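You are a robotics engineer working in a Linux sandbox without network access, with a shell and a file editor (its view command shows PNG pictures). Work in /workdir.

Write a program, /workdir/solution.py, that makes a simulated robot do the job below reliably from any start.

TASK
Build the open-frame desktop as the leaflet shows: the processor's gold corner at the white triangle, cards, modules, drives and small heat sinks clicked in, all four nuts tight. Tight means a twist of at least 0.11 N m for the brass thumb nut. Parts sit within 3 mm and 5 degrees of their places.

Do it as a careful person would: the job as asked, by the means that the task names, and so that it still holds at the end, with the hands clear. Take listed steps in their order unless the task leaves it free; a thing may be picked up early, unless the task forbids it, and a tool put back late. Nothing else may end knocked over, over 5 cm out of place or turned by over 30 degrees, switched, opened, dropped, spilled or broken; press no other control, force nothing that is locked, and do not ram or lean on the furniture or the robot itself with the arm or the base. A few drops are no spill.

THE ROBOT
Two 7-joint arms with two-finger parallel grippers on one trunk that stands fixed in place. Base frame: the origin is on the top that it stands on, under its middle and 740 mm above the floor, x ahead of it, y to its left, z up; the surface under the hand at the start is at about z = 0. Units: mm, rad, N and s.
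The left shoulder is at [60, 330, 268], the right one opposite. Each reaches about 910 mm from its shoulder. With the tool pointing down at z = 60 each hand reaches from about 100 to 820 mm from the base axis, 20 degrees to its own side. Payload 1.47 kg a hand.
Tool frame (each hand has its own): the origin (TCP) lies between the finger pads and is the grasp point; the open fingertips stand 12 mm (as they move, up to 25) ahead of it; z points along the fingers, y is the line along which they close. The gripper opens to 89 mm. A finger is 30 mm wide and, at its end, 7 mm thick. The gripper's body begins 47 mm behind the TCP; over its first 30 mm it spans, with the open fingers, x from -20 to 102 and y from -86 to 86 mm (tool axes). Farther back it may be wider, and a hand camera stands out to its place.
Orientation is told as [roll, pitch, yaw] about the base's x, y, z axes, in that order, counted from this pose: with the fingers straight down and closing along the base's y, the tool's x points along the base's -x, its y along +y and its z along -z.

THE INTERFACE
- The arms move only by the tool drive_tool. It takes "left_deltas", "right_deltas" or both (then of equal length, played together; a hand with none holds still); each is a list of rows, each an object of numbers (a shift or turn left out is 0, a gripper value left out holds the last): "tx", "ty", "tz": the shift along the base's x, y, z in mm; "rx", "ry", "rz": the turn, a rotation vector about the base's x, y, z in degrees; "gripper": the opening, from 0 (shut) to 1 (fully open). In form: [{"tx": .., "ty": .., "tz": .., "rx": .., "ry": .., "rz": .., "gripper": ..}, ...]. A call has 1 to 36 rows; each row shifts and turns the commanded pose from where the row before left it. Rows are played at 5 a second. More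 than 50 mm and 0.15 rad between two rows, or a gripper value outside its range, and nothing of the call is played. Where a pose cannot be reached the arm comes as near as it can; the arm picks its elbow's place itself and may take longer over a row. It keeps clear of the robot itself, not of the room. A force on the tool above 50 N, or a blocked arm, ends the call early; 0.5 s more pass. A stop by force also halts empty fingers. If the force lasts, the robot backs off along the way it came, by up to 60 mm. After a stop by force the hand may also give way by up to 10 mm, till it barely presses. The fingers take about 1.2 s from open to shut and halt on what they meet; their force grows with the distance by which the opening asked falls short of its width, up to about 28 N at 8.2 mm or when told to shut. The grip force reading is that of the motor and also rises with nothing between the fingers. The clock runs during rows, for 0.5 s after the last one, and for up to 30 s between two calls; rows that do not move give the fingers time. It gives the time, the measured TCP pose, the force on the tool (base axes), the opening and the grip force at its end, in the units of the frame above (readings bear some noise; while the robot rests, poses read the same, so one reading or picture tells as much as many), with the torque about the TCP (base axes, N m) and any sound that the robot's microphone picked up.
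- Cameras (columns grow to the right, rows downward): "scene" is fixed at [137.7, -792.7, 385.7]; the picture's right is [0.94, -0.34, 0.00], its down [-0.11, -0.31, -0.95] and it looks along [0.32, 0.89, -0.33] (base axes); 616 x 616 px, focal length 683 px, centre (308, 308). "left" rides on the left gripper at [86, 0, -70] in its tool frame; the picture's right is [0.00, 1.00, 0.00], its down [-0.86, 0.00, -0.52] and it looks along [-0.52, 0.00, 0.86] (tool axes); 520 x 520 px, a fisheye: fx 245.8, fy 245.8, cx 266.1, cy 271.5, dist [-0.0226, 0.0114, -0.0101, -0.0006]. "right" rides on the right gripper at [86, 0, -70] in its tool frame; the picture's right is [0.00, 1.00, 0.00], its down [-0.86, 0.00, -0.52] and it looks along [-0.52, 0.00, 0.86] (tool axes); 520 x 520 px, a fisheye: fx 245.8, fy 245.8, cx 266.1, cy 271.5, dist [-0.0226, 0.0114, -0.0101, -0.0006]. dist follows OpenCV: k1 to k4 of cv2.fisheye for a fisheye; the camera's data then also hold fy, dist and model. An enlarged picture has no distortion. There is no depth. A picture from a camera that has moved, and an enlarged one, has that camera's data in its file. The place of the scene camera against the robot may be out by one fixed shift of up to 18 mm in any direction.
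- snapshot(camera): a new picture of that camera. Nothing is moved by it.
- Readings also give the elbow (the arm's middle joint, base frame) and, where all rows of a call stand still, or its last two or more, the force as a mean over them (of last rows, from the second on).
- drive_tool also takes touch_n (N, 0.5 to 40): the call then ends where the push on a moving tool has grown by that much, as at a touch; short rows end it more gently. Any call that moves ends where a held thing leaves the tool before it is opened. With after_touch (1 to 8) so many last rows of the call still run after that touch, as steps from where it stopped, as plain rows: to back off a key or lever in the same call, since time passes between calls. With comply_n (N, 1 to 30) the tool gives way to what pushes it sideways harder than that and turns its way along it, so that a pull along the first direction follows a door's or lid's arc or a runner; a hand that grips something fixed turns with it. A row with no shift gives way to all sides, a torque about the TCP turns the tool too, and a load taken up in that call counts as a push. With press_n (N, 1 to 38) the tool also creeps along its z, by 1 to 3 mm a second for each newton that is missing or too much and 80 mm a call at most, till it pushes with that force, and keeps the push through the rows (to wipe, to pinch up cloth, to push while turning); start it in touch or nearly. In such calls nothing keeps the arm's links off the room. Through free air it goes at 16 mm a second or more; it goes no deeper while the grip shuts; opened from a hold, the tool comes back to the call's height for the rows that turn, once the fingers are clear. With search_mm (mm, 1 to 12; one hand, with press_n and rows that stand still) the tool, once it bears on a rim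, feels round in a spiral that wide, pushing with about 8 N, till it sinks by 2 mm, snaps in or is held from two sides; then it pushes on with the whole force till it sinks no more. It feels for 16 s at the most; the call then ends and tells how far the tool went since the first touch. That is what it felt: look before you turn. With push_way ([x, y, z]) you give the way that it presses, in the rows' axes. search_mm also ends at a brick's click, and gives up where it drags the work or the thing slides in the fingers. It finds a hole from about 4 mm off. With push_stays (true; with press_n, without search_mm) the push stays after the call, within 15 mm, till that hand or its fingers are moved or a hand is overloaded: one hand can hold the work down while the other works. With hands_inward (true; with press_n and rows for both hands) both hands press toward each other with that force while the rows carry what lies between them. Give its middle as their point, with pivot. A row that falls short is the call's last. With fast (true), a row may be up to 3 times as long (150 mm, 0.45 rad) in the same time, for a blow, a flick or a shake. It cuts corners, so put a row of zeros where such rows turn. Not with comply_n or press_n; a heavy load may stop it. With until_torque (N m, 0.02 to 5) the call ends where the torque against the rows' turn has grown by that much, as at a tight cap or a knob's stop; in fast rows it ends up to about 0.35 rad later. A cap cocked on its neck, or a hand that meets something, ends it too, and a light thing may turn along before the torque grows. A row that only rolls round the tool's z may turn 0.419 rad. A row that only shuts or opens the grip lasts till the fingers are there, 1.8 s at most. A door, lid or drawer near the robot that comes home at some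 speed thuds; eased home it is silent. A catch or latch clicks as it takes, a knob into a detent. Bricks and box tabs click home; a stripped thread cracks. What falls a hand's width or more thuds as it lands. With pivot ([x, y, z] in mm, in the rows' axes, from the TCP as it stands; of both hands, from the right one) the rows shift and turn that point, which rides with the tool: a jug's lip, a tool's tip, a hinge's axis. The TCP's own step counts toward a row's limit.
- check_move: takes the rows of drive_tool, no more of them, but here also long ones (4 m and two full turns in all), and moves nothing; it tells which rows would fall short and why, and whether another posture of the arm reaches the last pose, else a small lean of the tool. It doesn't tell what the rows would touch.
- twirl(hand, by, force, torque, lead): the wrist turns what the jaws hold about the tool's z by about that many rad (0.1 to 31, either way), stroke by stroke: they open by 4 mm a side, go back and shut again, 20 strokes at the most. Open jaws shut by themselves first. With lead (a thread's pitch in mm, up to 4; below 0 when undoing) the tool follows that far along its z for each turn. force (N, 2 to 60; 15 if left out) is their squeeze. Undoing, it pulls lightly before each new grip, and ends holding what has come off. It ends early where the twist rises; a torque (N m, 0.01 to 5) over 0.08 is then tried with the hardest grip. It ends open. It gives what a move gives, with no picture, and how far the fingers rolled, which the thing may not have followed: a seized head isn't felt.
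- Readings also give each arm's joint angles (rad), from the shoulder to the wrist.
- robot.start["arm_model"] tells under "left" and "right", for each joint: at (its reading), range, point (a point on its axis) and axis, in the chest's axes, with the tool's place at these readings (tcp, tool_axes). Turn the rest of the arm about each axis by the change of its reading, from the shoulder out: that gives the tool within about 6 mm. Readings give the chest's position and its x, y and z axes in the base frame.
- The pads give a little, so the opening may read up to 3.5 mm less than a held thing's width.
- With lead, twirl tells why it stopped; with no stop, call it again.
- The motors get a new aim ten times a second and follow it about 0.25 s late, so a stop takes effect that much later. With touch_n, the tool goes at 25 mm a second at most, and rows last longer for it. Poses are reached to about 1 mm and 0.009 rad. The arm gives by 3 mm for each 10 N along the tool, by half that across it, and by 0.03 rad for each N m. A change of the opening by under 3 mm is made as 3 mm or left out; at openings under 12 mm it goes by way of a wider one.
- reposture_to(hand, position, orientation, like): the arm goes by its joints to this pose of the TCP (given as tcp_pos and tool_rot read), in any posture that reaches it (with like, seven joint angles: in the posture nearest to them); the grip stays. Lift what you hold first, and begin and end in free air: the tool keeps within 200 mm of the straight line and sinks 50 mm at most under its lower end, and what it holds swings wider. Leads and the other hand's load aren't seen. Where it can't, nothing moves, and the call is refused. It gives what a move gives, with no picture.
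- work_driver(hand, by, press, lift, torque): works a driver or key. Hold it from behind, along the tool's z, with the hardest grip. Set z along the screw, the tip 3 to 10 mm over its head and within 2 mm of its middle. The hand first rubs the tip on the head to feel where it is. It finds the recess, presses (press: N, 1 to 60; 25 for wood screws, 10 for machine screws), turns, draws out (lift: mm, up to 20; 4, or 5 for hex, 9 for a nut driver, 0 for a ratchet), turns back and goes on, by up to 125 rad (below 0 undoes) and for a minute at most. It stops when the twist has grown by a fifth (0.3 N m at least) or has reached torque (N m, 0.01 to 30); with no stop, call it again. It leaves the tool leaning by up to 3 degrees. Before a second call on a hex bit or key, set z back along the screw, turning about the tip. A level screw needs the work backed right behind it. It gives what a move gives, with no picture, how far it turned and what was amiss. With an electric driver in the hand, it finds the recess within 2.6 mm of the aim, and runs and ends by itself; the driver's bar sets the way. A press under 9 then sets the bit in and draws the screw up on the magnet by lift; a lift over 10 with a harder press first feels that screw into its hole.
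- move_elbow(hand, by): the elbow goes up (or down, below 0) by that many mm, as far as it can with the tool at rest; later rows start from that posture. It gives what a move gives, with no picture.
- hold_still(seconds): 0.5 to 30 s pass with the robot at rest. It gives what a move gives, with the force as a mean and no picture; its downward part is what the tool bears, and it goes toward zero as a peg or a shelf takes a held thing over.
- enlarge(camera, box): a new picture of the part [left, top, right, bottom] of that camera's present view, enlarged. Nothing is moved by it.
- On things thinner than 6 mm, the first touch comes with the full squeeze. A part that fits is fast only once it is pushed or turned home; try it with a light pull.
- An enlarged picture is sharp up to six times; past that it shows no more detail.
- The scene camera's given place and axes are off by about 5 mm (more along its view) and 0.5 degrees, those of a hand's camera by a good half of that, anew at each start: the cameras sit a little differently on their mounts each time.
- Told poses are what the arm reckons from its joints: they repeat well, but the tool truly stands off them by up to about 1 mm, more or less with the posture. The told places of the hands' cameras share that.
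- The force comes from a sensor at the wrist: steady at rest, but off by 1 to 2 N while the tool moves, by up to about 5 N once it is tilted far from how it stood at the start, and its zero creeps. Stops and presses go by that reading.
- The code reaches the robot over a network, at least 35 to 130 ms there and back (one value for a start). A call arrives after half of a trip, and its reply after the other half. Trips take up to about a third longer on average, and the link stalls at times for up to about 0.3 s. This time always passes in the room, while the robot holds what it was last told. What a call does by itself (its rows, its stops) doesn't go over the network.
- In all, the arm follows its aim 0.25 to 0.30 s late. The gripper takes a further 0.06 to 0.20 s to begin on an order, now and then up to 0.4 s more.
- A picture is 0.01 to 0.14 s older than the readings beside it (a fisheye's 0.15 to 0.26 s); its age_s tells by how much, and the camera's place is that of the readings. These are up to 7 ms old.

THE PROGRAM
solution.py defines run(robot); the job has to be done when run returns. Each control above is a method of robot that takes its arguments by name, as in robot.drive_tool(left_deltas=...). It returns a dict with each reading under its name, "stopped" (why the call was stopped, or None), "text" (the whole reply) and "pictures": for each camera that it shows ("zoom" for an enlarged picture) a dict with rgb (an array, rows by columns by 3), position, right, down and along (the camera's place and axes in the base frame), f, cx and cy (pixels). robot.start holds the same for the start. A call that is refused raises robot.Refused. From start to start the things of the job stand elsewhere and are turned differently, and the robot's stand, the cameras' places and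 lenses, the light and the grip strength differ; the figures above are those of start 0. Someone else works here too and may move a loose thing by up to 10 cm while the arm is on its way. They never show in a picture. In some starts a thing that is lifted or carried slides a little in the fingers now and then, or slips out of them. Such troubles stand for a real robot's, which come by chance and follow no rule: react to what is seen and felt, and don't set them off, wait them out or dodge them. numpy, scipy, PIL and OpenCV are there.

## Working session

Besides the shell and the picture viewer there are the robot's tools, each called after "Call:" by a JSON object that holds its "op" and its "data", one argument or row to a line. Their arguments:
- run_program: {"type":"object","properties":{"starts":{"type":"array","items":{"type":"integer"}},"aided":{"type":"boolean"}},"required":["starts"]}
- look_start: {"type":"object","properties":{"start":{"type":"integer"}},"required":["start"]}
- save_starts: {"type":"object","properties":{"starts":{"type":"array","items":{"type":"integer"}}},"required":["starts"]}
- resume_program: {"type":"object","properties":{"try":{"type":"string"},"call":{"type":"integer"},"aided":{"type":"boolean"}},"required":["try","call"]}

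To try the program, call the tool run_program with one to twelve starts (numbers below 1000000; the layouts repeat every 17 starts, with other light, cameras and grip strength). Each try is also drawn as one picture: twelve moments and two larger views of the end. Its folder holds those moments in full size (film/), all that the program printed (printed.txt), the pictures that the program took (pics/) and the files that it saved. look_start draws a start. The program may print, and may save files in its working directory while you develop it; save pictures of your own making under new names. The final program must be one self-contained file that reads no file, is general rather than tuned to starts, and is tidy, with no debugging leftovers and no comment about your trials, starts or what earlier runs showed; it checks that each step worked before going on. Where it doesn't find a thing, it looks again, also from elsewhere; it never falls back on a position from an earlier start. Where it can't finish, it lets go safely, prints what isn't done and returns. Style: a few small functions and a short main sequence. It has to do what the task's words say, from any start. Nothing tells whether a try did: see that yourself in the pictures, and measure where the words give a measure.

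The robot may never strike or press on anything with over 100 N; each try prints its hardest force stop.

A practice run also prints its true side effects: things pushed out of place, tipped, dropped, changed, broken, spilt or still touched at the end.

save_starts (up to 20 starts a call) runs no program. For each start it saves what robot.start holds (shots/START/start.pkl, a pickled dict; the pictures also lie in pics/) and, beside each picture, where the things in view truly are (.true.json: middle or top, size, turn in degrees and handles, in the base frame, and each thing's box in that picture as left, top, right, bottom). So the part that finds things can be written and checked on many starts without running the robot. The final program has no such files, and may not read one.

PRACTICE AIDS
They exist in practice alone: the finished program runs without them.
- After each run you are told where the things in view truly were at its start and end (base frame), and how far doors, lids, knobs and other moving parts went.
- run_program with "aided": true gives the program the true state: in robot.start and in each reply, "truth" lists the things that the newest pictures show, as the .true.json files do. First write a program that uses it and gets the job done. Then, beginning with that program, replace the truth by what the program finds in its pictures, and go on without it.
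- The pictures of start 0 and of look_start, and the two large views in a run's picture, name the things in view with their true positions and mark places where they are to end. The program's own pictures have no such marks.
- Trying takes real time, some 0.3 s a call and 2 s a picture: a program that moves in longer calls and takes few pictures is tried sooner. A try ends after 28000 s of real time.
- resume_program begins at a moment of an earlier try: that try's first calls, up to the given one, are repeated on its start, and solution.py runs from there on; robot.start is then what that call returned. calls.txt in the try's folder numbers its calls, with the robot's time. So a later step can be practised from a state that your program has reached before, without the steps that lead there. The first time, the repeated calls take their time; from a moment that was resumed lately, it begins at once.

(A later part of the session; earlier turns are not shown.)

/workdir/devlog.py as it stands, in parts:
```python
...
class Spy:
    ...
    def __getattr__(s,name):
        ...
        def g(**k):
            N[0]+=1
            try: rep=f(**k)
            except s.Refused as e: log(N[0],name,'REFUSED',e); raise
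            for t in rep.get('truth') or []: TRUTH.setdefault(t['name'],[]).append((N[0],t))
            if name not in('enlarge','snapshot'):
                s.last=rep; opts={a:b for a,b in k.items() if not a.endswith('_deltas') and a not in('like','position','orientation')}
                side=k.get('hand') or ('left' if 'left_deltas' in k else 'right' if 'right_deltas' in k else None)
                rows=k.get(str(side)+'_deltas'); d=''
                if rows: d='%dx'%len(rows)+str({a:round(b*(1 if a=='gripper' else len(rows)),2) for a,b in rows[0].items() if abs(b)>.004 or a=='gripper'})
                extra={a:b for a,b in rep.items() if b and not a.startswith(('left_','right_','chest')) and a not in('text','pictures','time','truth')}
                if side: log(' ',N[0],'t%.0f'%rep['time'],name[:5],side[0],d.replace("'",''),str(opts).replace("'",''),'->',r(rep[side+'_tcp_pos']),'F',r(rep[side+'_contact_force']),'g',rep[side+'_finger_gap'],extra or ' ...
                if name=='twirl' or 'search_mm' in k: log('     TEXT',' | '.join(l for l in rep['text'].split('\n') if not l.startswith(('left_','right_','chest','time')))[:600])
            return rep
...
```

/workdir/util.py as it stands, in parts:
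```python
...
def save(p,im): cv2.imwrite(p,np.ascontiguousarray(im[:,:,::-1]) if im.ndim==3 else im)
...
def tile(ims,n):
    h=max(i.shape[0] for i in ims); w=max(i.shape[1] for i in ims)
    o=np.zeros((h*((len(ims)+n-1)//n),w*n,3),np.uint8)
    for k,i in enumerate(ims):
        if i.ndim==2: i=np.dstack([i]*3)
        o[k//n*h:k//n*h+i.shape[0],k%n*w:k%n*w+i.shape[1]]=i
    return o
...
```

Call:
{"op": "run_program", "data": {
  "starts": [2,10],
  "aided": true
}}

```text
start 2: the program ran to its end; ended at 379 s after 274 calls; force stops 0; side effects: rig regulator is still touched; picture: runs/012_start2/film.png
truly, at the start (base frame, mm): computer frame middle [375.0, 140.0, 40.0], turned -90.0 degrees; processor middle [449.0, -175.0, 20.0], turned -84.0 degrees; processor cooler middle [323.0, -92.0, 13.0], turned 160.0 degrees; cooler fan middle [309.0, -223.0, 8.0], turned -89.0 degrees; network card middle [256.0, 507.0, 44.0], turned -101.0 degrees; graphics card middle [353.0, 459.0, 11.0], turned 16.0 degrees; memory stick middle [224.0, 417.0, 26.0], turned -101.0 degrees; memory stick middle [216.0, 373.0, 26.0], turned -101.0 degrees; teal disk drive middle [548.0, -297.0, 61.0], turned -84.0 degrees; orange disk drive middle [503.0, -302.0, 61.0], turned -84.0 degrees; purple disk drive middle [459.0, -307.0, 61.0], turned -84.0 degrees; power module middle [525.0, -222.0, 29.0], turned -84.0 degrees; flash module middle [525.0, -177.0, 30.0], turned -84.0 degrees; coin cell middle [519.0, -133.0, 18.0], turned -84.0 degrees; chipset heat sink middle [117.0, -242.0, 7.0], turned -120.0 degrees; regulator heat sink middle [367.0, -346.0, 8.0], turned 148.0 degrees
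truly, at the end (base frame, mm): computer frame middle [376.0, 140.0, 40.0], turned -90.0 degrees; processor middle [401.0, 143.0, 28.0], turned -90.0 degrees; processor cooler middle [323.0, -92.0, 13.0], turned 160.0 degrees; cooler fan middle [309.0, -223.0, 8.0], turned -89.0 degrees; network card middle [256.0, 507.0, 44.0], turned -101.0 degrees; graphics card middle [353.0, 459.0, 11.0], turned 16.0 degrees; memory stick middle [224.0, 417.0, 26.0], turned -101.0 degrees; memory stick middle [216.0, 373.0, 26.0], turned -101.0 degrees; teal disk drive middle [548.0, -297.0, 61.0], turned -84.0 degrees; orange disk drive middle [503.0, -302.0, 61.0], turned -84.0 degrees; purple disk drive middle [459.0, -307.0, 61.0], turned -84.0 degrees; power module middle [525.0, -222.0, 29.0], turned -84.0 degrees; flash module middle [525.0, -177.0, 30.0], turned -84.0 degrees; coin cell middle [519.0, -133.0, 18.0], turned -84.0 degrees; chipset heat sink middle [288.0, 145.0, 30.0], turned 180.0 degrees; regulator heat sink middle [456.0, 143.0, 33.0], turned 90.0 degrees

start 10: the program ran to its end; ended at 225 s after 145 calls; force stops 0; side effects: rig frame is still touched; rig processor is still touched; picture: runs/012_start10/film.png
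truly, at the start (base frame, mm): computer frame middle [299.0, 92.0, 40.0], turned -3.0 degrees; processor middle [426.0, -243.0, 20.0], turned -87.0 degrees; processor cooler middle [338.0, -158.0, 13.0], turned -78.0 degrees; cooler fan middle [470.0, -130.0, 8.0], turned -90.0 degrees; network card middle [428.0, 446.0, 44.0], turned -90.0 degrees; graphics card middle [412.0, 398.0, 44.0], turned -90.0 degrees; memory stick middle [413.0, 351.0, 26.0], turned -90.0 degrees; memory stick middle [414.0, 307.0, 26.0], turned -90.0 degrees; teal disk drive middle [518.0, -370.0, 61.0], turned -87.0 degrees; orange disk drive middle [473.0, -373.0, 61.0], turned -87.0 degrees; purple disk drive middle [428.0, -375.0, 61.0], turned -87.0 degrees; power module middle [499.0, -294.0, 29.0], turned -87.0 degrees; flash module middle [501.0, -249.0, 30.0], turned -87.0 degrees; coin cell middle [498.0, -204.0, 18.0], turned -87.0 degrees; chipset heat sink middle [186.0, -388.0, 7.0], turned -4.0 degrees; regulator heat sink middle [309.0, -336.0, 11.0], turned -63.0 degrees
truly, at the end (base frame, mm): computer frame middle [299.0, 92.0, 40.0], turned -3.0 degrees; processor middle [298.0, 117.0, 29.0], turned -2.0 degrees; processor cooler middle [338.0, -158.0, 13.0], turned -78.0 degrees; cooler fan middle [470.0, -130.0, 8.0], turned -90.0 degrees; network card middle [428.0, 446.0, 44.0], turned -90.0 degrees; graphics card middle [412.0, 398.0, 44.0], turned -90.0 degrees; memory stick middle [413.0, 351.0, 26.0], turned -90.0 degrees; memory stick middle [414.0, 307.0, 26.0], turned -90.0 degrees; teal disk drive middle [518.0, -370.0, 61.0], turned -87.0 degrees; orange disk drive middle [473.0, -373.0, 61.0], turned -87.0 degrees; purple disk drive middle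 [428.0, -375.0, 61.0], turned -87.0 degrees; power module middle [499.0, -294.0, 29.0], turned -87.0 degrees; flash module middle [501.0, -249.0, 30.0], turned -87.0 degrees; coin cell middle [498.0, -204.0, 18.0], turned -87.0 degrees; regulator heat sink middle [309.0, -336.0, 11.0], turned -63.0 degrees; brass thumb nut middle [200.0, -163.0, 6.0], turned -56.0 degrees
```

```bash
cd /workdir; grep -v 'repos' runs/012_start2/dev.txt | grep -v '^  [0-9]* t[0-9]* drive.*gripper' | cut -c1-210 | head -190
```

```text
search frame r200 q0.25 at [376.7, 136.9, 24.5] up [0.0, 0.0, 1.0] err  (3.5s)
calibrate left q0.38 [0.7, -0.5, -3.6, 0.3, 4.8, 1.6] (22.6s)
calibrate right q0.45 [0.6, 2.1, -3.6, 0.8, 1.9, 0.9] (22.3s)
search leaflet r200 q0.55 at [600.4, 164.2, 130.9] up [0.0, 0.0, 1.0] err  (2.9s)
search leaflet r120 q0.48 at [601.3, 316.8, 131.0] up [0.0, 0.0, 1.0] err  (1.5s)
search parts rack r520 q0.28 at [495.7, -238.0, 14.3] up [0.0, 0.0, 1.0] err  (4.0s)
search parts rack r20 q0.42 at [494.4, -229.7, 14.0] up [0.0, 0.0, 1.0] err  (1.7s)
search card rack r520 q0.34 at [228.8, 441.4, 22.1] up [0.0, 0.0, 1.0] err  (4.3s)
search card rack r20 q0.36 at [229.2, 441.6, 22.1] up [0.0, 0.0, 1.0] err  (2.0s)
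search graphics card r520 q0.60 at [350.5, 454.0, 10.5] up [1.0, 0.03, -0.05] err [-2.5, -5.0, -0.5] (3.8s)
search network card r520 q0.39 at [260.9, 505.1, 43.3] up [-0.01, 0.0, 1.0] err [4.9, -1.9, -0.7] (4.1s)
search memory stick r520 q0.31 at [215.6, 373.2, 25.2] up [0.01, 0.0, 1.0] err [-0.4, 0.2, -0.8] (2.2s)
search memory stick r520 q0.38 at [223.9, 416.3, 25.4] up [0.0, 0.0, 1.0] err [-0.1, -0.7, -0.6] (2.2s)
search orange disk drive r520 q0.40 at [502.5, -300.7, 59.8] up [-0.01, 0.0, 1.0] err [-0.5, 1.3, -1.2] (2.3s)
search teal disk drive r520 q0.48 at [547.0, -296.1, 59.6] up [-0.01, 0.0, 1.0] err [-1.0, 0.9, -1.4] (0.1s)
search purple disk drive r520 q0.40 at [457.9, -306.0, 59.8] up [0.0, -0.01, 1.0] err [-1.1, 1.0, -1.2] (2.3s)
search power module r520 q0.31 at [523.9, -221.8, 28.0] up [0.0, 0.0, 1.0] err [-1.1, 0.2, -1.0] (2.5s)
search processor r520 q0.58 at [448.6, -174.9, 19.6] up [0.0, 0.0, 1.0] err [-0.4, 0.1, -0.4] (0.1s)
search flash module r520 q0.42 at [524.0, -176.7, 28.8] up [0.0, 0.0, 1.0] err [-1.0, 0.3, -1.2] (2.1s)
search coin cell r520 q0.47 at [-64.2, 27.0, 12.9] up [-0.92, -0.4, -0.02] err [-583.2, 160.0, -5.1] (1.6s)
search processor cooler r520 q0.63 at [322.7, -92.2, 12.8] up [0.0, 0.0, 1.0] err [-0.3, -0.2, -0.2] (4.0s)
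search cooler fan r520 q0.65 at [308.5, -222.7, 7.3] up [0.0, 0.0, 1.0] err [-0.5, 0.3, -0.7] (2.3s)
search regulator heat sink r520 q0.69 at [366.5, -345.0, 7.8] up [0.0, 1.0, 0.0] err [-0.5, 1.0, -0.2] (3.0s)
search chipset heat sink r520 q0.45 at [116.1, -241.1, 7.0] up [0.0, 0.0, 1.0] err [-0.9, 0.9, 0.0] (2.2s)
search thumb nut r520 q0.21 at [153.1, -83.1, 5.5] up [0.0, 0.0, 1.0] err  (1.9s)
search thumb nut r520 q0.20 at [263.1, -293.6, 5.5] up [0.0, 0.0, 1.0] err  (1.8s)
search thumb nut r520 q0.20 at [246.5, -94.5, 5.4] up [0.0, 0.0, 1.0] err  (1.9s)
search thumb nut r520 q0.21 at [222.4, -164.0, 5.4] up [0.0, 0.0, 1.0] err  (1.8s)
STATE survey call 100 real 198
walls 737.3819970032089 595.0
===== processor
STATE 0 call 100 real 198
search processor r20 q0.57 at [448.1, -174.8, 19.4] up [0.0, 0.01, 1.0] err [-0.9, 0.2, -0.6] (0.1s)
choose processor right [(30.6, [0.0, 0.0, 27.0], [0.0, 0.0, -1.0], 1.5)] (0.0s)
  fit take #111 q0.54 d [0.22, 0.15, -0.3] [0.1, 0.1, -0.1] f1476
  112 t193 drive r 3x{tx: 0.91, ty: 0.15, tz: -46.67, rx: 0.08, ry: 0.15, rz: -0.07} {} -> [447.9, -174.2, 61.6] F [0.1, 0.1, -0.1] g 39.2 {"right joints allow a turn about the tool's z of": [2.793, -3.316]}
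  113 t194 drive r 1x{tx: -0.03, ty: -0.58, tz: 0.16, rx: 0.09, rz: 0.17} {} -> [447.9, -174.3, 62.1] F [-0.2, 0.0, -0.1] g 39.2 {"right joints allow a turn about the tool's z of": [2.793, -3.316]}
  114 t195 drive r 1x{tx: -0.03, ty: -0.48, tz: -0.34, rx: 0.07, ry: 0.12, rz: 0.17} {} -> [448.0, -175.5, 62.1] F [-0.3, 0.2, 0.1] g 39.2 {"right joints allow a turn about the tool's z of": [2.793, -3.316]}
  115 t196 drive r 1x{tx: -0.13, ty: 0.72, tz: -0.34, rx: 0.07, ry: 0.12, rz: -0.35} {} -> [448.1, -174.3, 60.9] F [0.0, 0.4, 0.1] g 39.2 {"right joints allow a turn about the tool's z of": [2.793, -3.316]}
  116 t197 drive r 1x{tx: 0.39, ty: 0.38, tz: -18.09, rx: -0.23, ry: -0.24, rz: 0.01} {touch_n: 5} -> [448.4, -174.6, 43.3] F [0.1, 0.6, -0.2] g 39.2 {"right joints allow a turn about the tool's z of": [3.491, 
  117 t198 drive r 1x{tx: -0.35, ty: -0.13, tz: -0.17, rx: 0.09, rz: 0.17} {touch_n: 5} -> [448.3, -174.5, 43.2] F [0.2, 0.5, 0.2] g 39.2 {"right joints allow a turn about the tool's z of": [2.967, -3.491]}
  118 t199 drive r 1x{tx: -0.25, ty: -0.23, tz: -0.07, rx: 0.07, ry: 0.12, rz: 0.17} {touch_n: 5} -> [447.2, -174.9, 43.2] F [0.1, 0.6, -0.2] g 39.2 {"right joints allow a turn about the tool's z of": [2.967, -
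  119 t200 drive r 1x{tx: 0.85, ty: 0.17, tz: -0.07, rx: 0.07, ry: 0.12, rz: -0.29} {touch_n: 5} -> [448.3, -174.1, 43.5] F [0.1, 0.3, 0.0] g 39.2 {"right joints allow a turn about the tool's z of": [2.967, -3.
  121 t202 drive r 4x{tx: 0.8, ty: 0.82, tz: 16.46, rx: 0.19, ry: -0.19, rz: -0.22} {} -> [449.3, -174.0, 59.2] F [-0.2, 0.3, -0.1] g 31.3 {"right joints allow a turn about the tool's z of": [2.793, -3.316]}
  122 t204 drive r 3x{tz: 45.0} {} -> [449.6, -173.9, 104.3] F [-0.1, 0.4, 0.1] g 31.3 {"right joints allow a turn about the tool's z of": [2.793, -3.316]}
  fit check_hold #124 q0.36 d [-0.94, -0.53, 1.85] [0.3, 0.2, -0.2] f1214
choose processor right [(32.3, [0.0, 1.0, 28.0], [0.01, 0.0, -1.0], 0.0)] (0.0s)
  fit check_hold #128 q0.22 d [-0.61, -0.08, 0.79] [-0.2, 0.0, -0.1] f1239
  fit check_frame #130 q0.22 d [-0.7, -0.22, 0.13] [0.1, 0.1, 0.0] f454
  131 t214 drive r 2x{ty: -0.41, tz: -33.14, rx: 0.23, ry: 0.17, rz: -0.07} {touch_n: 4} -> [401.1, 142.7, 63.0] F [0.1, 0.6, -0.2] g 31.3 {"right joints allow a turn about the tool's z of": [2.618, -4.538]}
  132 t215 drive r 1x{tx: -0.39, ty: -0.05, tz: -0.38, rx: -0.13, ry: -0.16, rz: 0.21} {touch_n: 4} -> [400.4, 142.8, 62.8] F [-0.1, 0.3, -0.1] g 31.3 {"right joints allow a turn about the tool's z of": [2.618,
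  133 t216 drive r 1x{tx: 0.31, ty: -0.15, tz: -0.18, rx: 0.39, ry: 0.07, rz: -0.31} {touch_n: 4} -> [400.7, 142.3, 62.5] F [0.2, 0.3, -0.6] g 31.3 {"right joints allow a turn about the tool's z of": [2.618, -4
  134 t216 drive r 1x{tx: 0.01, ty: 0.35, tz: 0.12, rx: -0.01, ry: -0.16, rz: 0.21} {touch_n: 4} -> [400.4, 143.4, 62.2] F [0.1, 0.1, -0.7] g 31.3 {"right joints allow a turn about the tool's z of": [2.618, -4.
  fit check_hold #136 q0.21 d [0.02, -0.3, -0.4] [0.4, -0.5, 0.2] f1252
  fit check_frame #138 q0.19 d [-0.01, 0.34, 0.25] [0.1, 0.1, 0.0] f357
  139 t220 drive r 1x{tx: -0.16, ty: 0.03, tz: -3.21, rx: -0.59, ry: -0.19, rz: 0.07} {touch_n: 4} -> [400.7, 143.7, 59.0] F [0.0, 0.1, -0.5] g 31.3 {"right joints allow a turn about the tool's z of": [2.618, -
  140 t221 drive r 1x{tx: -0.22, ty: -0.85, tz: -0.03, rx: -0.05, ry: 0.15, rz: -0.12} {touch_n: 4} -> [400.1, 142.2, 58.9] F [-0.2, 0.1, -0.5] g 31.3 {"right joints allow a turn about the tool's z of": [2.618,
  141 t222 drive r 1x{tx: 0.38, ty: 0.65, tz: 0.07, rx: -0.17, ry: 0.1, rz: -0.12} {touch_n: 4} -> [401.0, 142.7, 58.8] F [-0.1, 0.2, -0.6] g 31.3 {"right joints allow a turn about the tool's z of": [2.618, -4.
  142 t223 drive r 1x{tx: -0.52, ty: 0.15, tz: 0.17, rx: 0.06, ry: -0.42, rz: 0.4} {touch_n: 4} -> [399.6, 143.3, 59.7] F [0.0, 0.2, -0.4] g 31.3 {"right joints allow a turn about the tool's z of": [2.618, -4.5
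  143 t224 drive r 1x{tx: 0.37, ty: 0.05, tz: -10.71, rx: 0.16, ry: 0.17, rz: -0.16} {touch_n: 3} -> [400.5, 143.4, 53.4] F [-0.4, -0.1, 0.9] g 31.3 {'stopped': "stopped in row 1 (right hand): the force on the 
HEIGHT touch [0.04, 0.63, 0.93]
  144 t226 drive r 5x{} {press_n: 4, push_way: [0, 0, -1]} -> [400.5, 143.4, 53.3] F [-1.3, -1.4, 4.2] g 31.3 {"right joints allow a turn about the tool's z of": [2.618, -4.538]}
HEIGHT 4 [0.04, 0.63, 0.83]
  145 t227 drive r 5x{} {press_n: 10, push_way: [0, 0, -1]} -> [400.5, 143.4, 53.3] F [-3.7, -4.3, 9.8] g 30.8 {"right joints allow a turn about the tool's z of": [2.618, -4.538]}
HEIGHT 10 [-0.01, 0.66, 0.83]
  146 t229 drive r 5x{} {press_n: 20, push_way: [0, 0, -1]} -> [400.5, 143.3, 53.2] F [-7.9, -9.8, 19.2] g 30.8 {"right joints allow a turn about the tool's z of": [2.618, -4.538]}
HEIGHT 20 [-0.01, 0.74, 0.74]
  147 t230 drive r 5x{} {press_n: 30, push_way: [0, 0, -1]} -> [400.5, 143.3, 53.2] F [-11.9, -12.3, 29.2] g 30.8 {"right joints allow a turn about the tool's z of": [2.618, -4.538]}
HEIGHT 30 [-0.01, 0.8, 0.74]
  fit check_hold #149 q0.18 d [-0.09, 0.18, 0.19] [0.0, 0.1, 0.1] f1249
HEIGHT seen [0.01, 0.62, 0.55]
  151 t236 drive r 4x{tx: 0.13, ty: -0.56, tz: 64.9, ry: 0.11} {} -> [400.0, 142.5, 102.8] F [0.2, 0.2, -0.4] g 38.9 {"right joints allow a turn about the tool's z of": [2.618, -4.538]}
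  fit standing #153 q0.19 d [-0.07, -0.37, -0.52] [-1.3, -3.3, 0.2] f1333
STANDING [0.1, 0.2, 0.0, -0.6, -3.3, 0.0]
===== chipset heat sink
STATE 1 call 153 real 292
search chipset heat sink r20 q0.56 at [116.4, -241.8, 6.9] up [0.0, 0.0, 1.0] err [-0.6, 0.2, -0.1] (1.1s)
choose chipset heat sink right [(34.0, [0.0, -6.0, 34.0], [0.0, 0.5, -0.87], 2.4)] (0.3s)
  fit take #163 q0.42 d [-0.7, -0.77, -0.95] [0.0, 0.1, 0.0] f1462
  164 t254 drive r 4x{tx: -12.21, ty: -21.05, tz: -41.44, rx: -0.03, ry: 0.07} {} -> [122.9, -229.8, 49.0] F [0.2, 0.2, -1.0] g 42.1 {"right joints allow a turn about the tool's z of": [3.316, -4.014]}
  165 t255 drive r 1x{tx: 0.49, ty: 0.61, tz: -0.33, rx: 0.08, ry: 0.2, rz: -0.21} {} -> [124.0, -228.4, 48.0] F [0.1, 0.2, -1.2] g 42.1 {"right joints allow a turn about the tool's z of": [3.316, -4.014]}
  166 t256 drive r 1x{tx: -0.61, ty: -0.79, tz: 0.67, rx: 0.15, ry: -0.25, rz: 0.28} {} -> [123.4, -229.1, 48.6] F [0.5, 0.4, -1.1] g 42.1 {"right joints allow a turn about the tool's z of": [3.316, -2.793]}
  167 t256 drive r 1x{tx: -0.01, ty: -0.09, tz: 0.07, rx: -0.17, ry: -0.0, rz: -0.04} {} -> [123.5, -229.0, 48.6] F [0.3, 0.2, -1.0] g 42.1 {"right joints allow a turn about the tool's z of": [3.316, -2.793]}
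  168 t258 drive r 1x{tx: -4.4, ty: -7.67, tz: -16.2, rx: -0.06, ry: 0.05, rz: -0.03} {touch_n: 5} -> [118.7, -237.0, 32.8] F [0.3, 0.4, -0.8] g 42.1 {"right joints allow a turn about the tool's z of": [0.698, 
  170 t261 drive r 4x{tx: -0.15, ty: 0.13, tz: 15.04, rx: 0.17, rz: -0.02} {} -> [118.6, -237.5, 47.8] F [0.1, 0.5, -1.3] g 34.0 {"right joints allow a turn about the tool's z of": [0.524, -0.698]}
  171 t262 drive r 3x{tz: 45.0} {} -> [118.1, -237.7, 93.6] F [0.2, 0.2, -1.3] g 34.0 {"right joints allow a turn about the tool's z of": [0.524, -0.698]}
  fit check_hold #173 q0.29 d [-0.25, -0.57, 0.13] [0.1, -0.1, 0.4] f1237
choose chipset heat sink right [(35.0, [-1.0, -7.0, 34.0], [0.0, 0.5, -0.87], 0.0)] (0.0s)
  fit check_hold #176 q0.23 d [-0.65, 0.03, 0.46] [0.0, 0.0, 0.0] f1244
  fit check_frame #178 q0.15 d [0.12, -0.17, 0.48] [-0.1, 0.1, 0.2] f121
  179 t271 drive r 2x{tx: 0.92, ty: -0.42, tz: -33.34, rx: -0.08, ry: 0.03, rz: 0.2} {touch_n: 4} -> [293.0, 143.8, 66.0] F [0.7, 0.5, 0.0] g 34.0 {"right joints allow a turn about the tool's z of": [2.443, -4.
  180 t272 drive r 1x{tx: 0.54, ty: -0.01, tz: 0.02, rx: 0.03, ry: 0.05, rz: 0.35} {touch_n: 4} -> [294.1, 144.3, 65.7] F [0.7, 0.6, 0.1] g 34.0 {"right joints allow a turn about the tool's z of": [2.443, -4.53
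  181 t272 drive r 1x{tx: -0.56, ty: -0.51, tz: 0.32, rx: -0.02, ry: 0.05, rz: -0.14} {touch_n: 4} -> [293.5, 143.2, 66.9] F [0.6, 0.7, 0.1] g 34.0 {"right joints allow a turn about the tool's z of": [2.443, -4
  182 t273 drive r 1x{tx: 0.04, ty: 0.59, tz: -0.88, rx: -0.02, ry: 0.05, rz: -0.14} {touch_n: 4} -> [293.1, 144.0, 65.6] F [0.7, 0.7, 0.1] g 34.0 {"right joints allow a turn about the tool's z of": [2.443, -4.
  fit check_hold #184 q0.32 d [-0.03, 0.12, 0.45] [0.0, 0.0, 0.0] f1254
  fit check_frame #186 q0.11 d [-1.1, -0.09, -0.08] [0.0, -0.1, -0.3] f121
  187 t277 drive r 1x{tx: -0.88, ty: 0.35, tz: -2.78, ry: -0.22, rz: -0.37} {touch_n: 4} -> [293.0, 144.7, 62.9] F [0.6, 0.3, -0.3] g 34.0 {"right joints allow a turn about the tool's z of": [2.443, -4.538]}
  188 t278 drive r 1x{tx: -0.33, ty: -0.49, tz: -0.18, rx: -0.04, ry: -0.01, rz: 0.08} {touch_n: 4} -> [292.9, 144.7, 62.7] F [0.6, 0.4, 0.0] g 34.0 {"right joints allow a turn about the tool's z of": [2.443, -
  189 t279 drive r 1x{tx: -0.23, ty: -0.49, tz: 0.02, rx: -0.04, ry: -0.01, rz: 0.08} {touch_n: 4} -> [292.2, 143.3, 62.6] F [0.6, 0.4, 0.0] g 34.0 {"right joints allow a turn about the tool's z of": [2.443, -4
  190 t279 drive r 1x{tx: 0.47, ty: 0.91, tz: 0.12, rx: -0.04, ry: -0.01, rz: 0.08} {touch_n: 4} -> [292.8, 144.7, 62.7] F [0.7, 0.4, -0.3] g 34.0 {"right joints allow a turn about the tool's z of": [2.443, -4.
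  191 t281 drive r 1x{tx: 0.09, ty: 0.06, tz: -9.45, rx: 0.12, ry: 0.04, rz: -0.25} {touch_n: 3} -> [292.7, 144.6, 55.9] F [0.4, -0.3, 0.7] g 34.0 {'stopped': "stopped in row 1 (right hand): the force on the to
HEIGHT touch [0.02, 0.36, -1.32]
  192 t282 drive r 5x{} {press_n: 4, push_way: [0, 0, -1]} -> [292.7, 144.6, 55.9] F [-0.2, -1.0, 3.2] g 34.0 {"right joints allow a turn about the tool's z of": [2.443, -4.538]}
HEIGHT 4 [0.02, 0.36, -1.32]
  193 t284 drive r 5x{} {press_n: 10, push_way: [0, 0, -1]} -> [292.7, 144.7, 55.8] F [-1.5, -3.9, 9.5] g 34.0 {"right joints allow a turn about the tool's z of": [2.443, -4.538]}
HEIGHT 10 [-0.05, 0.46, -1.4]
  194 t286 drive r 5x{} {press_n: 20, push_way: [0, 0, -1]} -> [292.9, 144.8, 55.7] F [-3.7, -8.4, 20.3] g 34.0 {"right joints allow a turn about the tool's z of": [2.618, -4.538]}
HEIGHT 20 [0.09, 0.51, -1.49]
  195 t287 drive r 5x{} {press_n: 30, push_way: [0, 0, -1]} -> [293.5, 144.8, 53.7] F [-4.4, -11.1, 28.7] g 34.0 {"right joints allow a turn about the tool's z of": [2.618, -4.538]}
HEIGHT 30 [0.62, 0.44, -3.47]
  fit check_hold #197 q0.29 d [-3.81, -0.03, 0.91] [-0.2, -0.4, -0.4] f1255
HEIGHT seen [-3.19, 0.46, -2.33]
  199 t292 drive r 4x{tx: 32.6, ty: -0.02, tz: 56.32, ry: -0.11} {} -> [325.6, 144.0, 96.8] F [0.4, 0.7, 0.1] g 42.1 {"right joints allow a turn about the tool's z of": [2.443, -4.538]}
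  fit standing #201 q0.18 d [0.48, 1.69, -0.37] [0.2, -0.3, -0.5] f1397
STANDING [-2.7, 2.2, -2.7, 0.0, 0.5, -0.1]
===== regulator heat sink
STATE 2 call 201 real 361
search regulator heat sink r20 q0.66 at [366.2, -345.3, 7.9] up [0.0, 1.0, 0.0] err [-0.8, 0.7, -0.1] (1.2s)
choose regulator heat sink right [(22.0, [0.0, 23.0, 11.0], [0.0, -1.0, 0.0], 1.0), (56.0, [0.0, 0.0, 29.0], [0.0, 0.0, -1.0], 5.3)] (1.7s)
  fit take #213 q0.66 d [-0.31, -0.01, -1.94] [0.0, 0.0, 0.1] f1183
  214 t313 drive r 3x{tx: -0.25, ty: 0.03, tz: -47.16, rx: -0.02, ry: 0.03, rz: 0.12} {} -> [366.2, -345.2, 48.5] F [0.0, 0.6, 0.1] g 30.0 {"right joints allow a turn about the tool's z of": [2.618, -3.665]}
  215 t314 drive r 1x{tx: -0.31, ty: -0.16, tz: 0.18, rx: -0.04, ry: -0.32, rz: 0.23} {} -> [366.1, -345.3, 48.7] F [0.2, 0.4, 0.2] g 30.0 {"right joints allow a turn about the tool's z of": [2.618, -3.665]}
  216 t315 drive r 1x{tx: -0.21, ty: -0.06, tz: -0.02, rx: -0.19, ry: 0.18, rz: -0.23} {} -> [365.4, -345.5, 49.1] F [-0.1, 0.2, -0.2] g 30.0 {"right joints allow a turn about the tool's z of": [2.618, -4.363]}
  217 t316 drive r 1x{tx: 0.49, ty: 0.14, tz: -0.42, rx: 0.29, ry: 0.42, rz: -0.23} {} -> [365.7, -345.5, 48.9] F [0.1, 0.4, 0.0] g 30.0 {"right joints allow a turn about the tool's z of": [2.618, -3.665]}
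  218 t317 drive r 1x{tx: 0.04, ty: 0.07, tz: -19.54, rx: -0.06, ry: -0.28, rz: 0.23} {touch_n: 5} -> [365.5, -345.4, 28.8] F [0.2, 0.4, -0.1] g 30.0 {"right joints allow a turn about the tool's z of": [2.618, 
  219 t318 drive r 1x{tx: 0.39, ty: 0.05, tz: 0.1, rx: 0.02, ry: -0.22, rz: 0.23} {touch_n: 5} -> [366.2, -345.2, 28.9] F [0.0, 0.5, 0.0] g 30.0 {"right joints allow a turn about the tool's z of": [2.618, -3.66
  220 t319 drive r 1x{tx: -0.31, ty: -0.15, rx: -0.16, ry: 0.23, rz: -0.23} {touch_n: 5} -> [366.2, -345.2, 28.9] F [0.1, 0.3, -0.1] g 30.0 {"right joints allow a turn about the tool's z of": [2.618, -3.665]}
  221 t320 drive r 1x{tx: -0.31, ty: -0.15, rx: -0.16, ry: 0.23, rz: -0.23} {touch_n: 5} -> [366.2, -345.0, 29.3] F [0.3, 0.9, -0.1] g 30.0 {"right joints allow a turn about the tool's z of": [2.618, -3.665]}
  223 t322 drive r 3x{tx: 0.12, ty: 0.6, tz: 14.89, rx: -0.21, ry: -0.04, rz: -0.06} {} -> [365.7, -344.8, 44.3] F [0.2, 0.3, -0.2] g 21.6 {"right joints allow a turn about the tool's z of": [2.618, -3.665]}
  224 t324 drive r 3x{tz: 45.0} {} -> [365.6, -345.0, 89.2] F [0.2, 0.5, -0.2] g 21.6 {"right joints allow a turn about the tool's z of": [3.316, -4.363]}
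  fit check_hold #226 q0.47 d [-0.12, -0.05, -0.25] [-1.0, -0.2, 0.2] f992
choose regulator heat sink right [(22.6, [0.0, 23.0, 11.0], [0.0, -1.0, 0.02], 0.0), (56.0, [0.0, 0.0, 29.0], [0.0, 0.0, -1.0], 4.3)] (0.1s)
  fit check_hold #229 q0.35 d [-0.01, -0.44, -0.02] [-0.1, 0.0, 0.0] f984
  fit take #234 q0.39 d [1.5, -3.11, 1.88] [-0.5, -0.3, 0.3] f1083
  235 t337 drive l 3x{tx: 6.38, ty: -46.96, tz: -5.39, rx: -0.75, ry: -0.34, rz: 0.18} {} -> [351.7, -21.8, 155.5] F [-0.3, -1.5, -1.1] g 64.0 {"left joints allow a turn about the tool's z of": [3.316, -2.618]}
  236 t338 drive l 1x{tx: 0.22, ty: 1.06, tz: 0.23, rx: 0.07, ry: -0.02, rz: 0.05} {} -> [352.6, -19.7, 156.5] F [0.3, -2.0, -0.3] g 64.0 {"left joints allow a turn about the tool's z of": [3.316, -2.618]}
  237 t338 drive l 1x{tx: -0.68, ty: -1.04, tz: -0.77, rx: 0.04, ry: 0.06, rz: 0.12} {} -> [351.9, -20.7, 155.3] F [-0.1, -2.0, -0.6] g 64.0 {"left joints allow a turn about the tool's z of": [3.316, -2.618]}
  238 t339 drive l 1x{tx: 0.02, ty: -0.04, tz: 0.43, rx: -0.06, ry: -0.02, rz: 0.06} {} -> [352.1, -21.4, 155.0] F [0.2, -1.9, -0.4] g 64.0 {"left joints allow a turn about the tool's z of": [3.316, -2.618]}
  239 t341 drive l 1x{tx: 2.72, ty: -19.43, tz: -2.69, rx: -0.05, ry: -0.02, rz: -0.23} {touch_n: 5} -> [354.0, -40.8, 153.1] F [0.1, -1.9, -0.5] g 64.0 {"left joints allow a turn about the tool's z of": [3.316
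  240 t342 drive l 1x{tx: 0.19, ty: 0.61, tz: -0.17, rx: 0.05, ry: 0.04, rz: 0.06} {touch_n: 5} -> [354.8, -39.3, 153.0] F [-0.2, -1.9, -0.4] g 64.0 {"left joints allow a turn about the tool's z of": [3.316, -2
  241 t342 drive l 1x{tx: -0.61, ty: -0.89, tz: -0.07, rx: 0.04, ry: 0.05, rz: 0.06} {touch_n: 5} -> [354.0, -40.8, 152.9] F [0.2, -2.0, -0.3] g 64.0 {"left joints allow a turn about the tool's z of": [3.316, -
  242 t343 drive l 1x{tx: 0.19, ty: 0.61, tz: 0.03, rx: 0.04, ry: 0.05, rz: 0.06} {touch_n: 5} -> [354.0, -40.7, 152.9] F [0.0, -2.0, -0.5] g 64.0 {"left joints allow a turn about the tool's z of": [3.316, -2.6
  245 t348 drive r 4x{tx: 4.61, ty: -10.58, tz: 64.08, rz: 0.05} {} -> [361.6, -69.8, 235.4] F [0.2, 0.2, 0.3] g 29.7 {"right joints allow a turn about the tool's z of": [2.793, -4.538]}
  fit check_hold #247 q0.35 d [0.01, -0.02, -0.12] [0.2, -0.6, 0.1] f776
choose regulator heat sink left [(56.9, [0.0, 0.0, 28.0], [0.0, -0.01, -1.0], 0.0)] (0.0s)
  fit check_hold #253 q0.38 d [0.09, 0.36, -0.28] [-0.1, 0.5, -0.1] f779
  fit check_frame #255 q0.26 d [1.83, -0.48, -0.71] [0.1, 0.0, -0.3] f455
  256 t361 drive l 2x{tx: 1.91, ty: -0.65, tz: -34.99, rx: 0.22, ry: 0.5, rz: -0.41} {touch_n: 4} -> [455.5, 142.6, 58.6] F [-0.2, -0.4, -0.4] g 55.9 {"left joints allow a turn about the tool's z of": [3.665, -
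  257 t362 drive l 1x{tx: -0.71, ty: -0.16, tz: 0.13, rx: 0.27, ry: 0.07, rz: 0.17} {touch_n: 4} -> [454.1, 141.9, 58.6] F [-0.1, -0.4, -0.7] g 55.9 {"left joints allow a turn about the tool's z of": [3.665, -3
  258 t363 drive l 1x{tx: 0.69, ty: 0.54, tz: 0.13, rx: -0.19, ry: -0.09, rz: -0.35} {touch_n: 4} -> [455.4, 142.3, 58.7] F [0.0, -0.3, -0.8] g 55.9 {"left joints allow a turn about the tool's z of": [3.665, -2
  259 t364 drive l 1x{tx: -0.61, ty: 0.14, tz: 0.03, rx: -0.19, ry: -0.09, rz: 0.17} {touch_n: 4} -> [454.8, 142.8, 59.2] F [-0.1, -0.5, -0.8] g 55.9 {"left joints allow a turn about the tool's z of": [3.665, -
  fit check_hold #261 q0.17 d [0.01, -0.21, 0.21] [0.2, 0.0, 0.1] f771
  fit check_frame #263 q0.15 d [0.1, 0.01, -0.18] [0.0, 0.0, 0.0] f352
  264 t368 drive l 1x{tx: 0.71, ty: -0.7, tz: -3.71, rx: -0.04, ry: 0.1, rz: 0.14} {touch_n: 4} -> [455.4, 141.8, 55.2] F [0.0, -0.3, -0.2] g 55.9 {"left joints allow a turn about the tool's z of": [3.665, -2.7
  265 t368 drive l 1x{tx: -0.53, ty: 0.48, tz: 0.11, rx: 0.07, ry: 0.06, rz: -0.11} {touch_n: 4} -> [455.3, 141.9, 55.0] F [-0.1, -0.3, -0.3] g 55.9 {"left joints allow a turn about the tool's z of": [3.665, -2
  266 t369 drive l 1x{tx: -0.43, ty: 0.38, tz: 0.31, rx: 0.07, rz: -0.11} {touch_n: 4} -> [454.9, 142.8, 55.6] F [-0.1, -0.3, -0.6] g 55.9 {"left joints allow a turn about the tool's z of": [3.665, -2.793]}
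  267 t370 drive l 1x{tx: -0.03, ty: -0.52, tz: -0.29, rx: 0.07, rz: 0.29} {touch_n: 4} -> [453.8, 142.5, 55.7] F [0.0, -0.4, -0.6] g 55.9 {"left joints allow a turn about the tool's z of": [3.665, -3.316]}
  268 t372 drive l 1x{tx: 0.98, ty: -0.33, tz: -9.64, rx: -0.22, ry: -0.06, rz: -0.08} {touch_n: 3} -> [455.4, 142.6, 49.4] F [-0.4, -0.4, 0.4] g 55.9 {'stopped': "stopped in row 1 (left hand): the force on the
HEIGHT touch [0.5, 0.29, -0.41]
  269 t373 drive l 5x{} {press_n: 4, push_way: [0, 0, -1]} -> [455.4, 142.5, 49.3] F [-0.8, -0.1, 2.6] g 55.9 {"left joints allow a turn about the tool's z of": [3.665, -2.793]}
HEIGHT 4 [0.5, 0.19, -0.51]
  270 t375 drive l 5x{} {press_n: 10, push_way: [0, 0, -1]} -> [455.4, 142.4, 49.2] F [-4.3, 1.6, 9.3] g 55.9 {"left joints allow a turn about the tool's z of": [4.189, -3.316]}
HEIGHT 10 [0.47, 0.14, -0.61]
  271 t376 drive l 5x{} {press_n: 20, push_way: [0, 0, -1]} -> [455.4, 142.2, 49.1] F [-9.4, 3.4, 20.5] g 55.9 {"left joints allow a turn about the tool's z of": [4.189, -3.316]}
HEIGHT 20 [0.47, -0.06, -0.71]
  272 t378 drive l 5x{} {press_n: 30, push_way: [0, 0, -1]} -> [456.4, 142.5, 44.2] F [-12.5, 6.4, 31.2] g 55.9 {"left joints allow a turn about the tool's z of": [4.189, -3.316], 'heard': 'snap'}
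HEIGHT 30 [1.5, 0.24, -5.61]
  fit check_hold #274 q0.08 d [-0.27, -0.01, -2.26] [-0.2, 3.5, 0.2] f774
FAILED the regulator heat sink has slipped
STATE end call 274 real 460
```

```bash
cd /workdir; cat > ov.py <<'E'
import sys,glob,cv2
from util import *
ims=[]
for a in sys.argv[2:]:
    run,ns=a.split(':')
    for n in ns.split(','):
        f=glob.glob(f'runs/{run}/ov/{int(n):04d}_*.jpg')[0]; im=cv2.imread(f)[:,:,::-1].copy(); cv2.putText(im,f.split('/')[-1][:-4],(3,14),0,.5,(255,255,0)); ims.append(im)
save('v/a.png',tile(ims,int(sys.argv[1])))
E
python3 ov.py 3 012_start2:111,124,136,138,153,178; sed -i "s/and not a.startswith(('left_','right_','chest'))/and not a.startswith(('left','right','chest'))/; s/if side: log(' '/if 'stopped' in extra: extra['stopped']=extra['stopped'].split(':',1)[-1][:70]\n                if side: log(' '/" devlog.py; grep -v repos runs/012_start10/dev.txt | sed 's/{"right j.*//; s/{"left j.*//' | grep -A60 '===== pro' | grep -v ' 1x{tx' | cut -c1-200; grep -B100 '===== pro' runs/012_start10/dev.txt | grep -E 'search|calib' | cut -c1-130 | head -30
```

```text
===== processor
STATE 0 call 96 real 197
search processor r20 q0.45 at [426.2, -244.1, 20.9] up [0.0, 0.01, 1.0] err [0.2, -1.1, 0.9] (1.5s)
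choose processor right [(30.6, [0.0, 0.0, 27.0], [0.0, 0.0, -1.0], 1.4)] (0.0s)
  104 t187 drive r 1x{gripper: 0.43} {} -> [394.1, -187.7, 190.7] F [0.0, -0.1, -0.1] g 38.4 
  fit take #107 q0.23 d [-0.39, 0.14, -1.04] [0.0, -0.1, -0.1] f1478
  108 t191 drive r 3x{tx: -0.23, ty: 0.28, tz: -47.42, rx: -0.02, ry: -0.15, rz: -0.1} {} -> [425.5, -244.3, 62.2] F [0.2, 0.3, 0.0] g 38.4 
  116 t198 drive r 1x{gripper: 0.0} {} -> [425.0, -243.6, 44.3] F [0.0, 0.3, 0.0] g 31.3 
  117 t199 drive r 4x{tx: 0.17, ty: 0.37, tz: 15.62, ry: 0.13, rz: -0.19} {} -> [424.7, -243.8, 59.4] F [-0.2, 0.0, -0.7] g 31.3 
  118 t200 drive r 3x{tz: 45.0} {} -> [425.4, -243.7, 104.8] F [-0.3, -0.2, -0.6] g 31.3 
  fit check_hold #120 q0.14 d [0.43, 0.12, 0.81] [0.1, -0.1, 0.5] f1164
choose processor right [(32.3, [0.0, 0.0, 27.0], [0.0, 0.0, -1.0], 0.0)] (0.0s)
  fit check_hold #124 q0.12 d [-0.54, 0.72, -0.5] [0.5, 0.5, 0.1] f1173
  fit check_frame #126 q0.22 d [-0.04, -0.18, 0.56] [-0.1, 0.2, 0.0] f439
  127 t208 drive r 2x{tx: -0.85, ty: 0.67, tz: -33.99, rx: -0.66, ry: -0.27, rz: 0.08} {touch_n: 4} -> [297.5, 115.8, 61.2] F [0.3, 0.2, -0.6] g 31.3 
  fit check_hold #132 q0.13 d [-0.2, -0.18, 0.13] [0.3, 0.2, 0.3] f1172
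  fit check_frame #134 q0.22 d [-0.36, 0.03, -0.26] [0.0, 0.1, 0.0] f339
HEIGHT touch [0.1, 0.13, 2.06]
  140 t219 drive r 5x{} {press_n: 4, push_way: [0, 0, -1]} -> [296.9, 116.3, 53.6] F [-0.7, -1.8, 4.2] g 30.7 
HEIGHT 4 [0.18, 0.19, 2.06]
  141 t220 drive r 5x{} {press_n: 10, push_way: [0, 0, -1]} -> [297.1, 116.4, 53.4] F [-1.0, -4.0, 9.9] g 30.7 
HEIGHT 10 [0.3, 0.37, 1.85]
  142 t222 drive r 5x{} {press_n: 20, push_way: [0, 0, -1]} -> [297.2, 116.4, 53.4] F [-3.4, -8.9, 19.6] g 30.7 
HEIGHT 20 [0.35, 0.43, 1.85]
  143 t224 drive r 5x{} {press_n: 30, push_way: [0, 0, -1]} -> [297.3, 116.5, 53.3] F [-5.8, -13.8, 29.7] g 31.3 
HEIGHT 30 [0.34, 0.53, 1.75]
  fit check_hold #145 q0.09 d [0.12, 0.08, -0.13] [-0.2, -0.1, 0.1] f1173
FAILED the processor has slipped
STATE end call 145 real 278
search frame r200 q0.18 at [297.4, 89.3, 25.3] up [0.0, 0.0, 1.0] err  (3.4s)
calibrate left q0.31 [2.6, -0.1, 4.1, -5.4, 0.7, 0.6] (25.4s)
calibrate right q0.36 [-1.3, -1.1, 0.0, -0.3, 1.9, 0.1] (25.0s)
search leaflet r200 q0.50 at [596.2, 111.4, 131.2] up [0.0, 0.0, 1.0] err  (3.0s)
search leaflet r120 q0.61 at [592.7, 40.3, 131.0] up [0.0, 0.0, 1.0] err  (1.7s)
search parts rack r520 q0.37 at [468.9, -301.9, 14.6] up [0.0, 0.0, 1.0] err  (3.5s)
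search parts rack r20 q0.37 at [468.8, -301.3, 14.2] up [0.0, 0.0, 1.0] err  (1.2s)
search card rack r520 q0.30 at [410.4, 376.1, 22.5] up [0.0, 0.0, 1.0] err  (4.8s)
search card rack r20 q0.27 at [410.9, 377.0, 22.3] up [0.0, 0.0, 1.0] err  (2.1s)
search graphics card r520 q0.64 at [413.9, 398.3, 43.8] up [-0.02, 0.0, 1.0] err [1.9, 0.3, -0.2] (0.1s)
search network card r520 q0.27 at [429.9, 445.3, 43.7] up [-0.01, 0.0, 1.0] err [1.9, -0.7, -0.3] (4.4s)
search memory stick r520 q0.36 at [411.2, 306.8, 26.1] up [0.03, 0.02, 1.0] err [-2.8, -0.2, 0.1] (2.2s)
search memory stick r520 q0.34 at [410.9, 351.4, 25.9] up [-0.01, 0.0, 1.0] err [-2.1, 0.4, -0.1] (2.1s)
search orange disk drive r520 q0.28 at [472.4, -373.2, 60.4] up [0.01, -0.01, 1.0] err [-0.6, -0.2, -0.6] (2.0s)
search teal disk drive r520 q0.47 at [517.4, -370.4, 60.1] up [0.0, 0.0, 1.0] err [-0.6, -0.4, -0.9] (0.1s)
search purple disk drive r520 q0.34 at [427.8, -375.5, 60.4] up [0.01, -0.01, 1.0] err [-0.2, -0.5, -0.6] (2.1s)
search power module r520 q0.25 at [498.3, -294.7, 28.3] up [0.0, -0.01, 1.0] err [-0.7, -0.7, -0.7] (2.7s)
search processor r520 q0.42 at [425.9, -243.4, 20.0] up [0.0, 0.0, 1.0] err [-0.1, -0.4, 0.0] (2.7s)
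search flash module r520 q0.38 at [501.0, -249.6, 29.2] up [-0.01, 0.0, 1.0] err [0.0, -0.6, -0.8] (2.4s)
search coin cell r520 q0.38 at [-101.6, 69.9, 4.0] up [-1.0, -0.05, -0.08] err [-599.6, 273.9, -14.0] (1.7s)
search processor cooler r520 q0.63 at [338.4, -158.5, 12.9] up [0.0, 0.0, 1.0] err [0.4, -0.5, -0.1] (4.0s)
search cooler fan r520 q0.52 at [469.7, -130.5, 7.5] up [0.0, 0.0, 1.0] err [-0.3, -0.5, -0.5] (2.1s)
search regulator heat sink r520 q0.27 at [-27.6, 34.7, 11.0] up [0.0, 0.0, 1.0] err [-336.6, 370.7, 0.0] (2.3s)
search chipset heat sink r520 q0.35 at [186.8, -388.4, 7.1] up [0.0, 0.0, 1.0] err [0.8, -0.4, 0.1] (2.1s)
search thumb nut r520 q0.18 at [254.4, -174.8, 5.5] up [0.0, 0.0, 1.0] err  (1.9s)
search thumb nut r520 q0.16 at [241.9, -216.6, 5.5] up [0.0, 0.0, 1.0] err  (1.9s)
search thumb nut r520 q0.19 at [201.1, -163.8, 5.5] up [0.0, 0.0, 1.0] err  (1.9s)
search thumb nut r520 q0.16 at [325.9, -250.5, 5.6] up [0.0, 0.0, 1.0] err  (1.9s)
```

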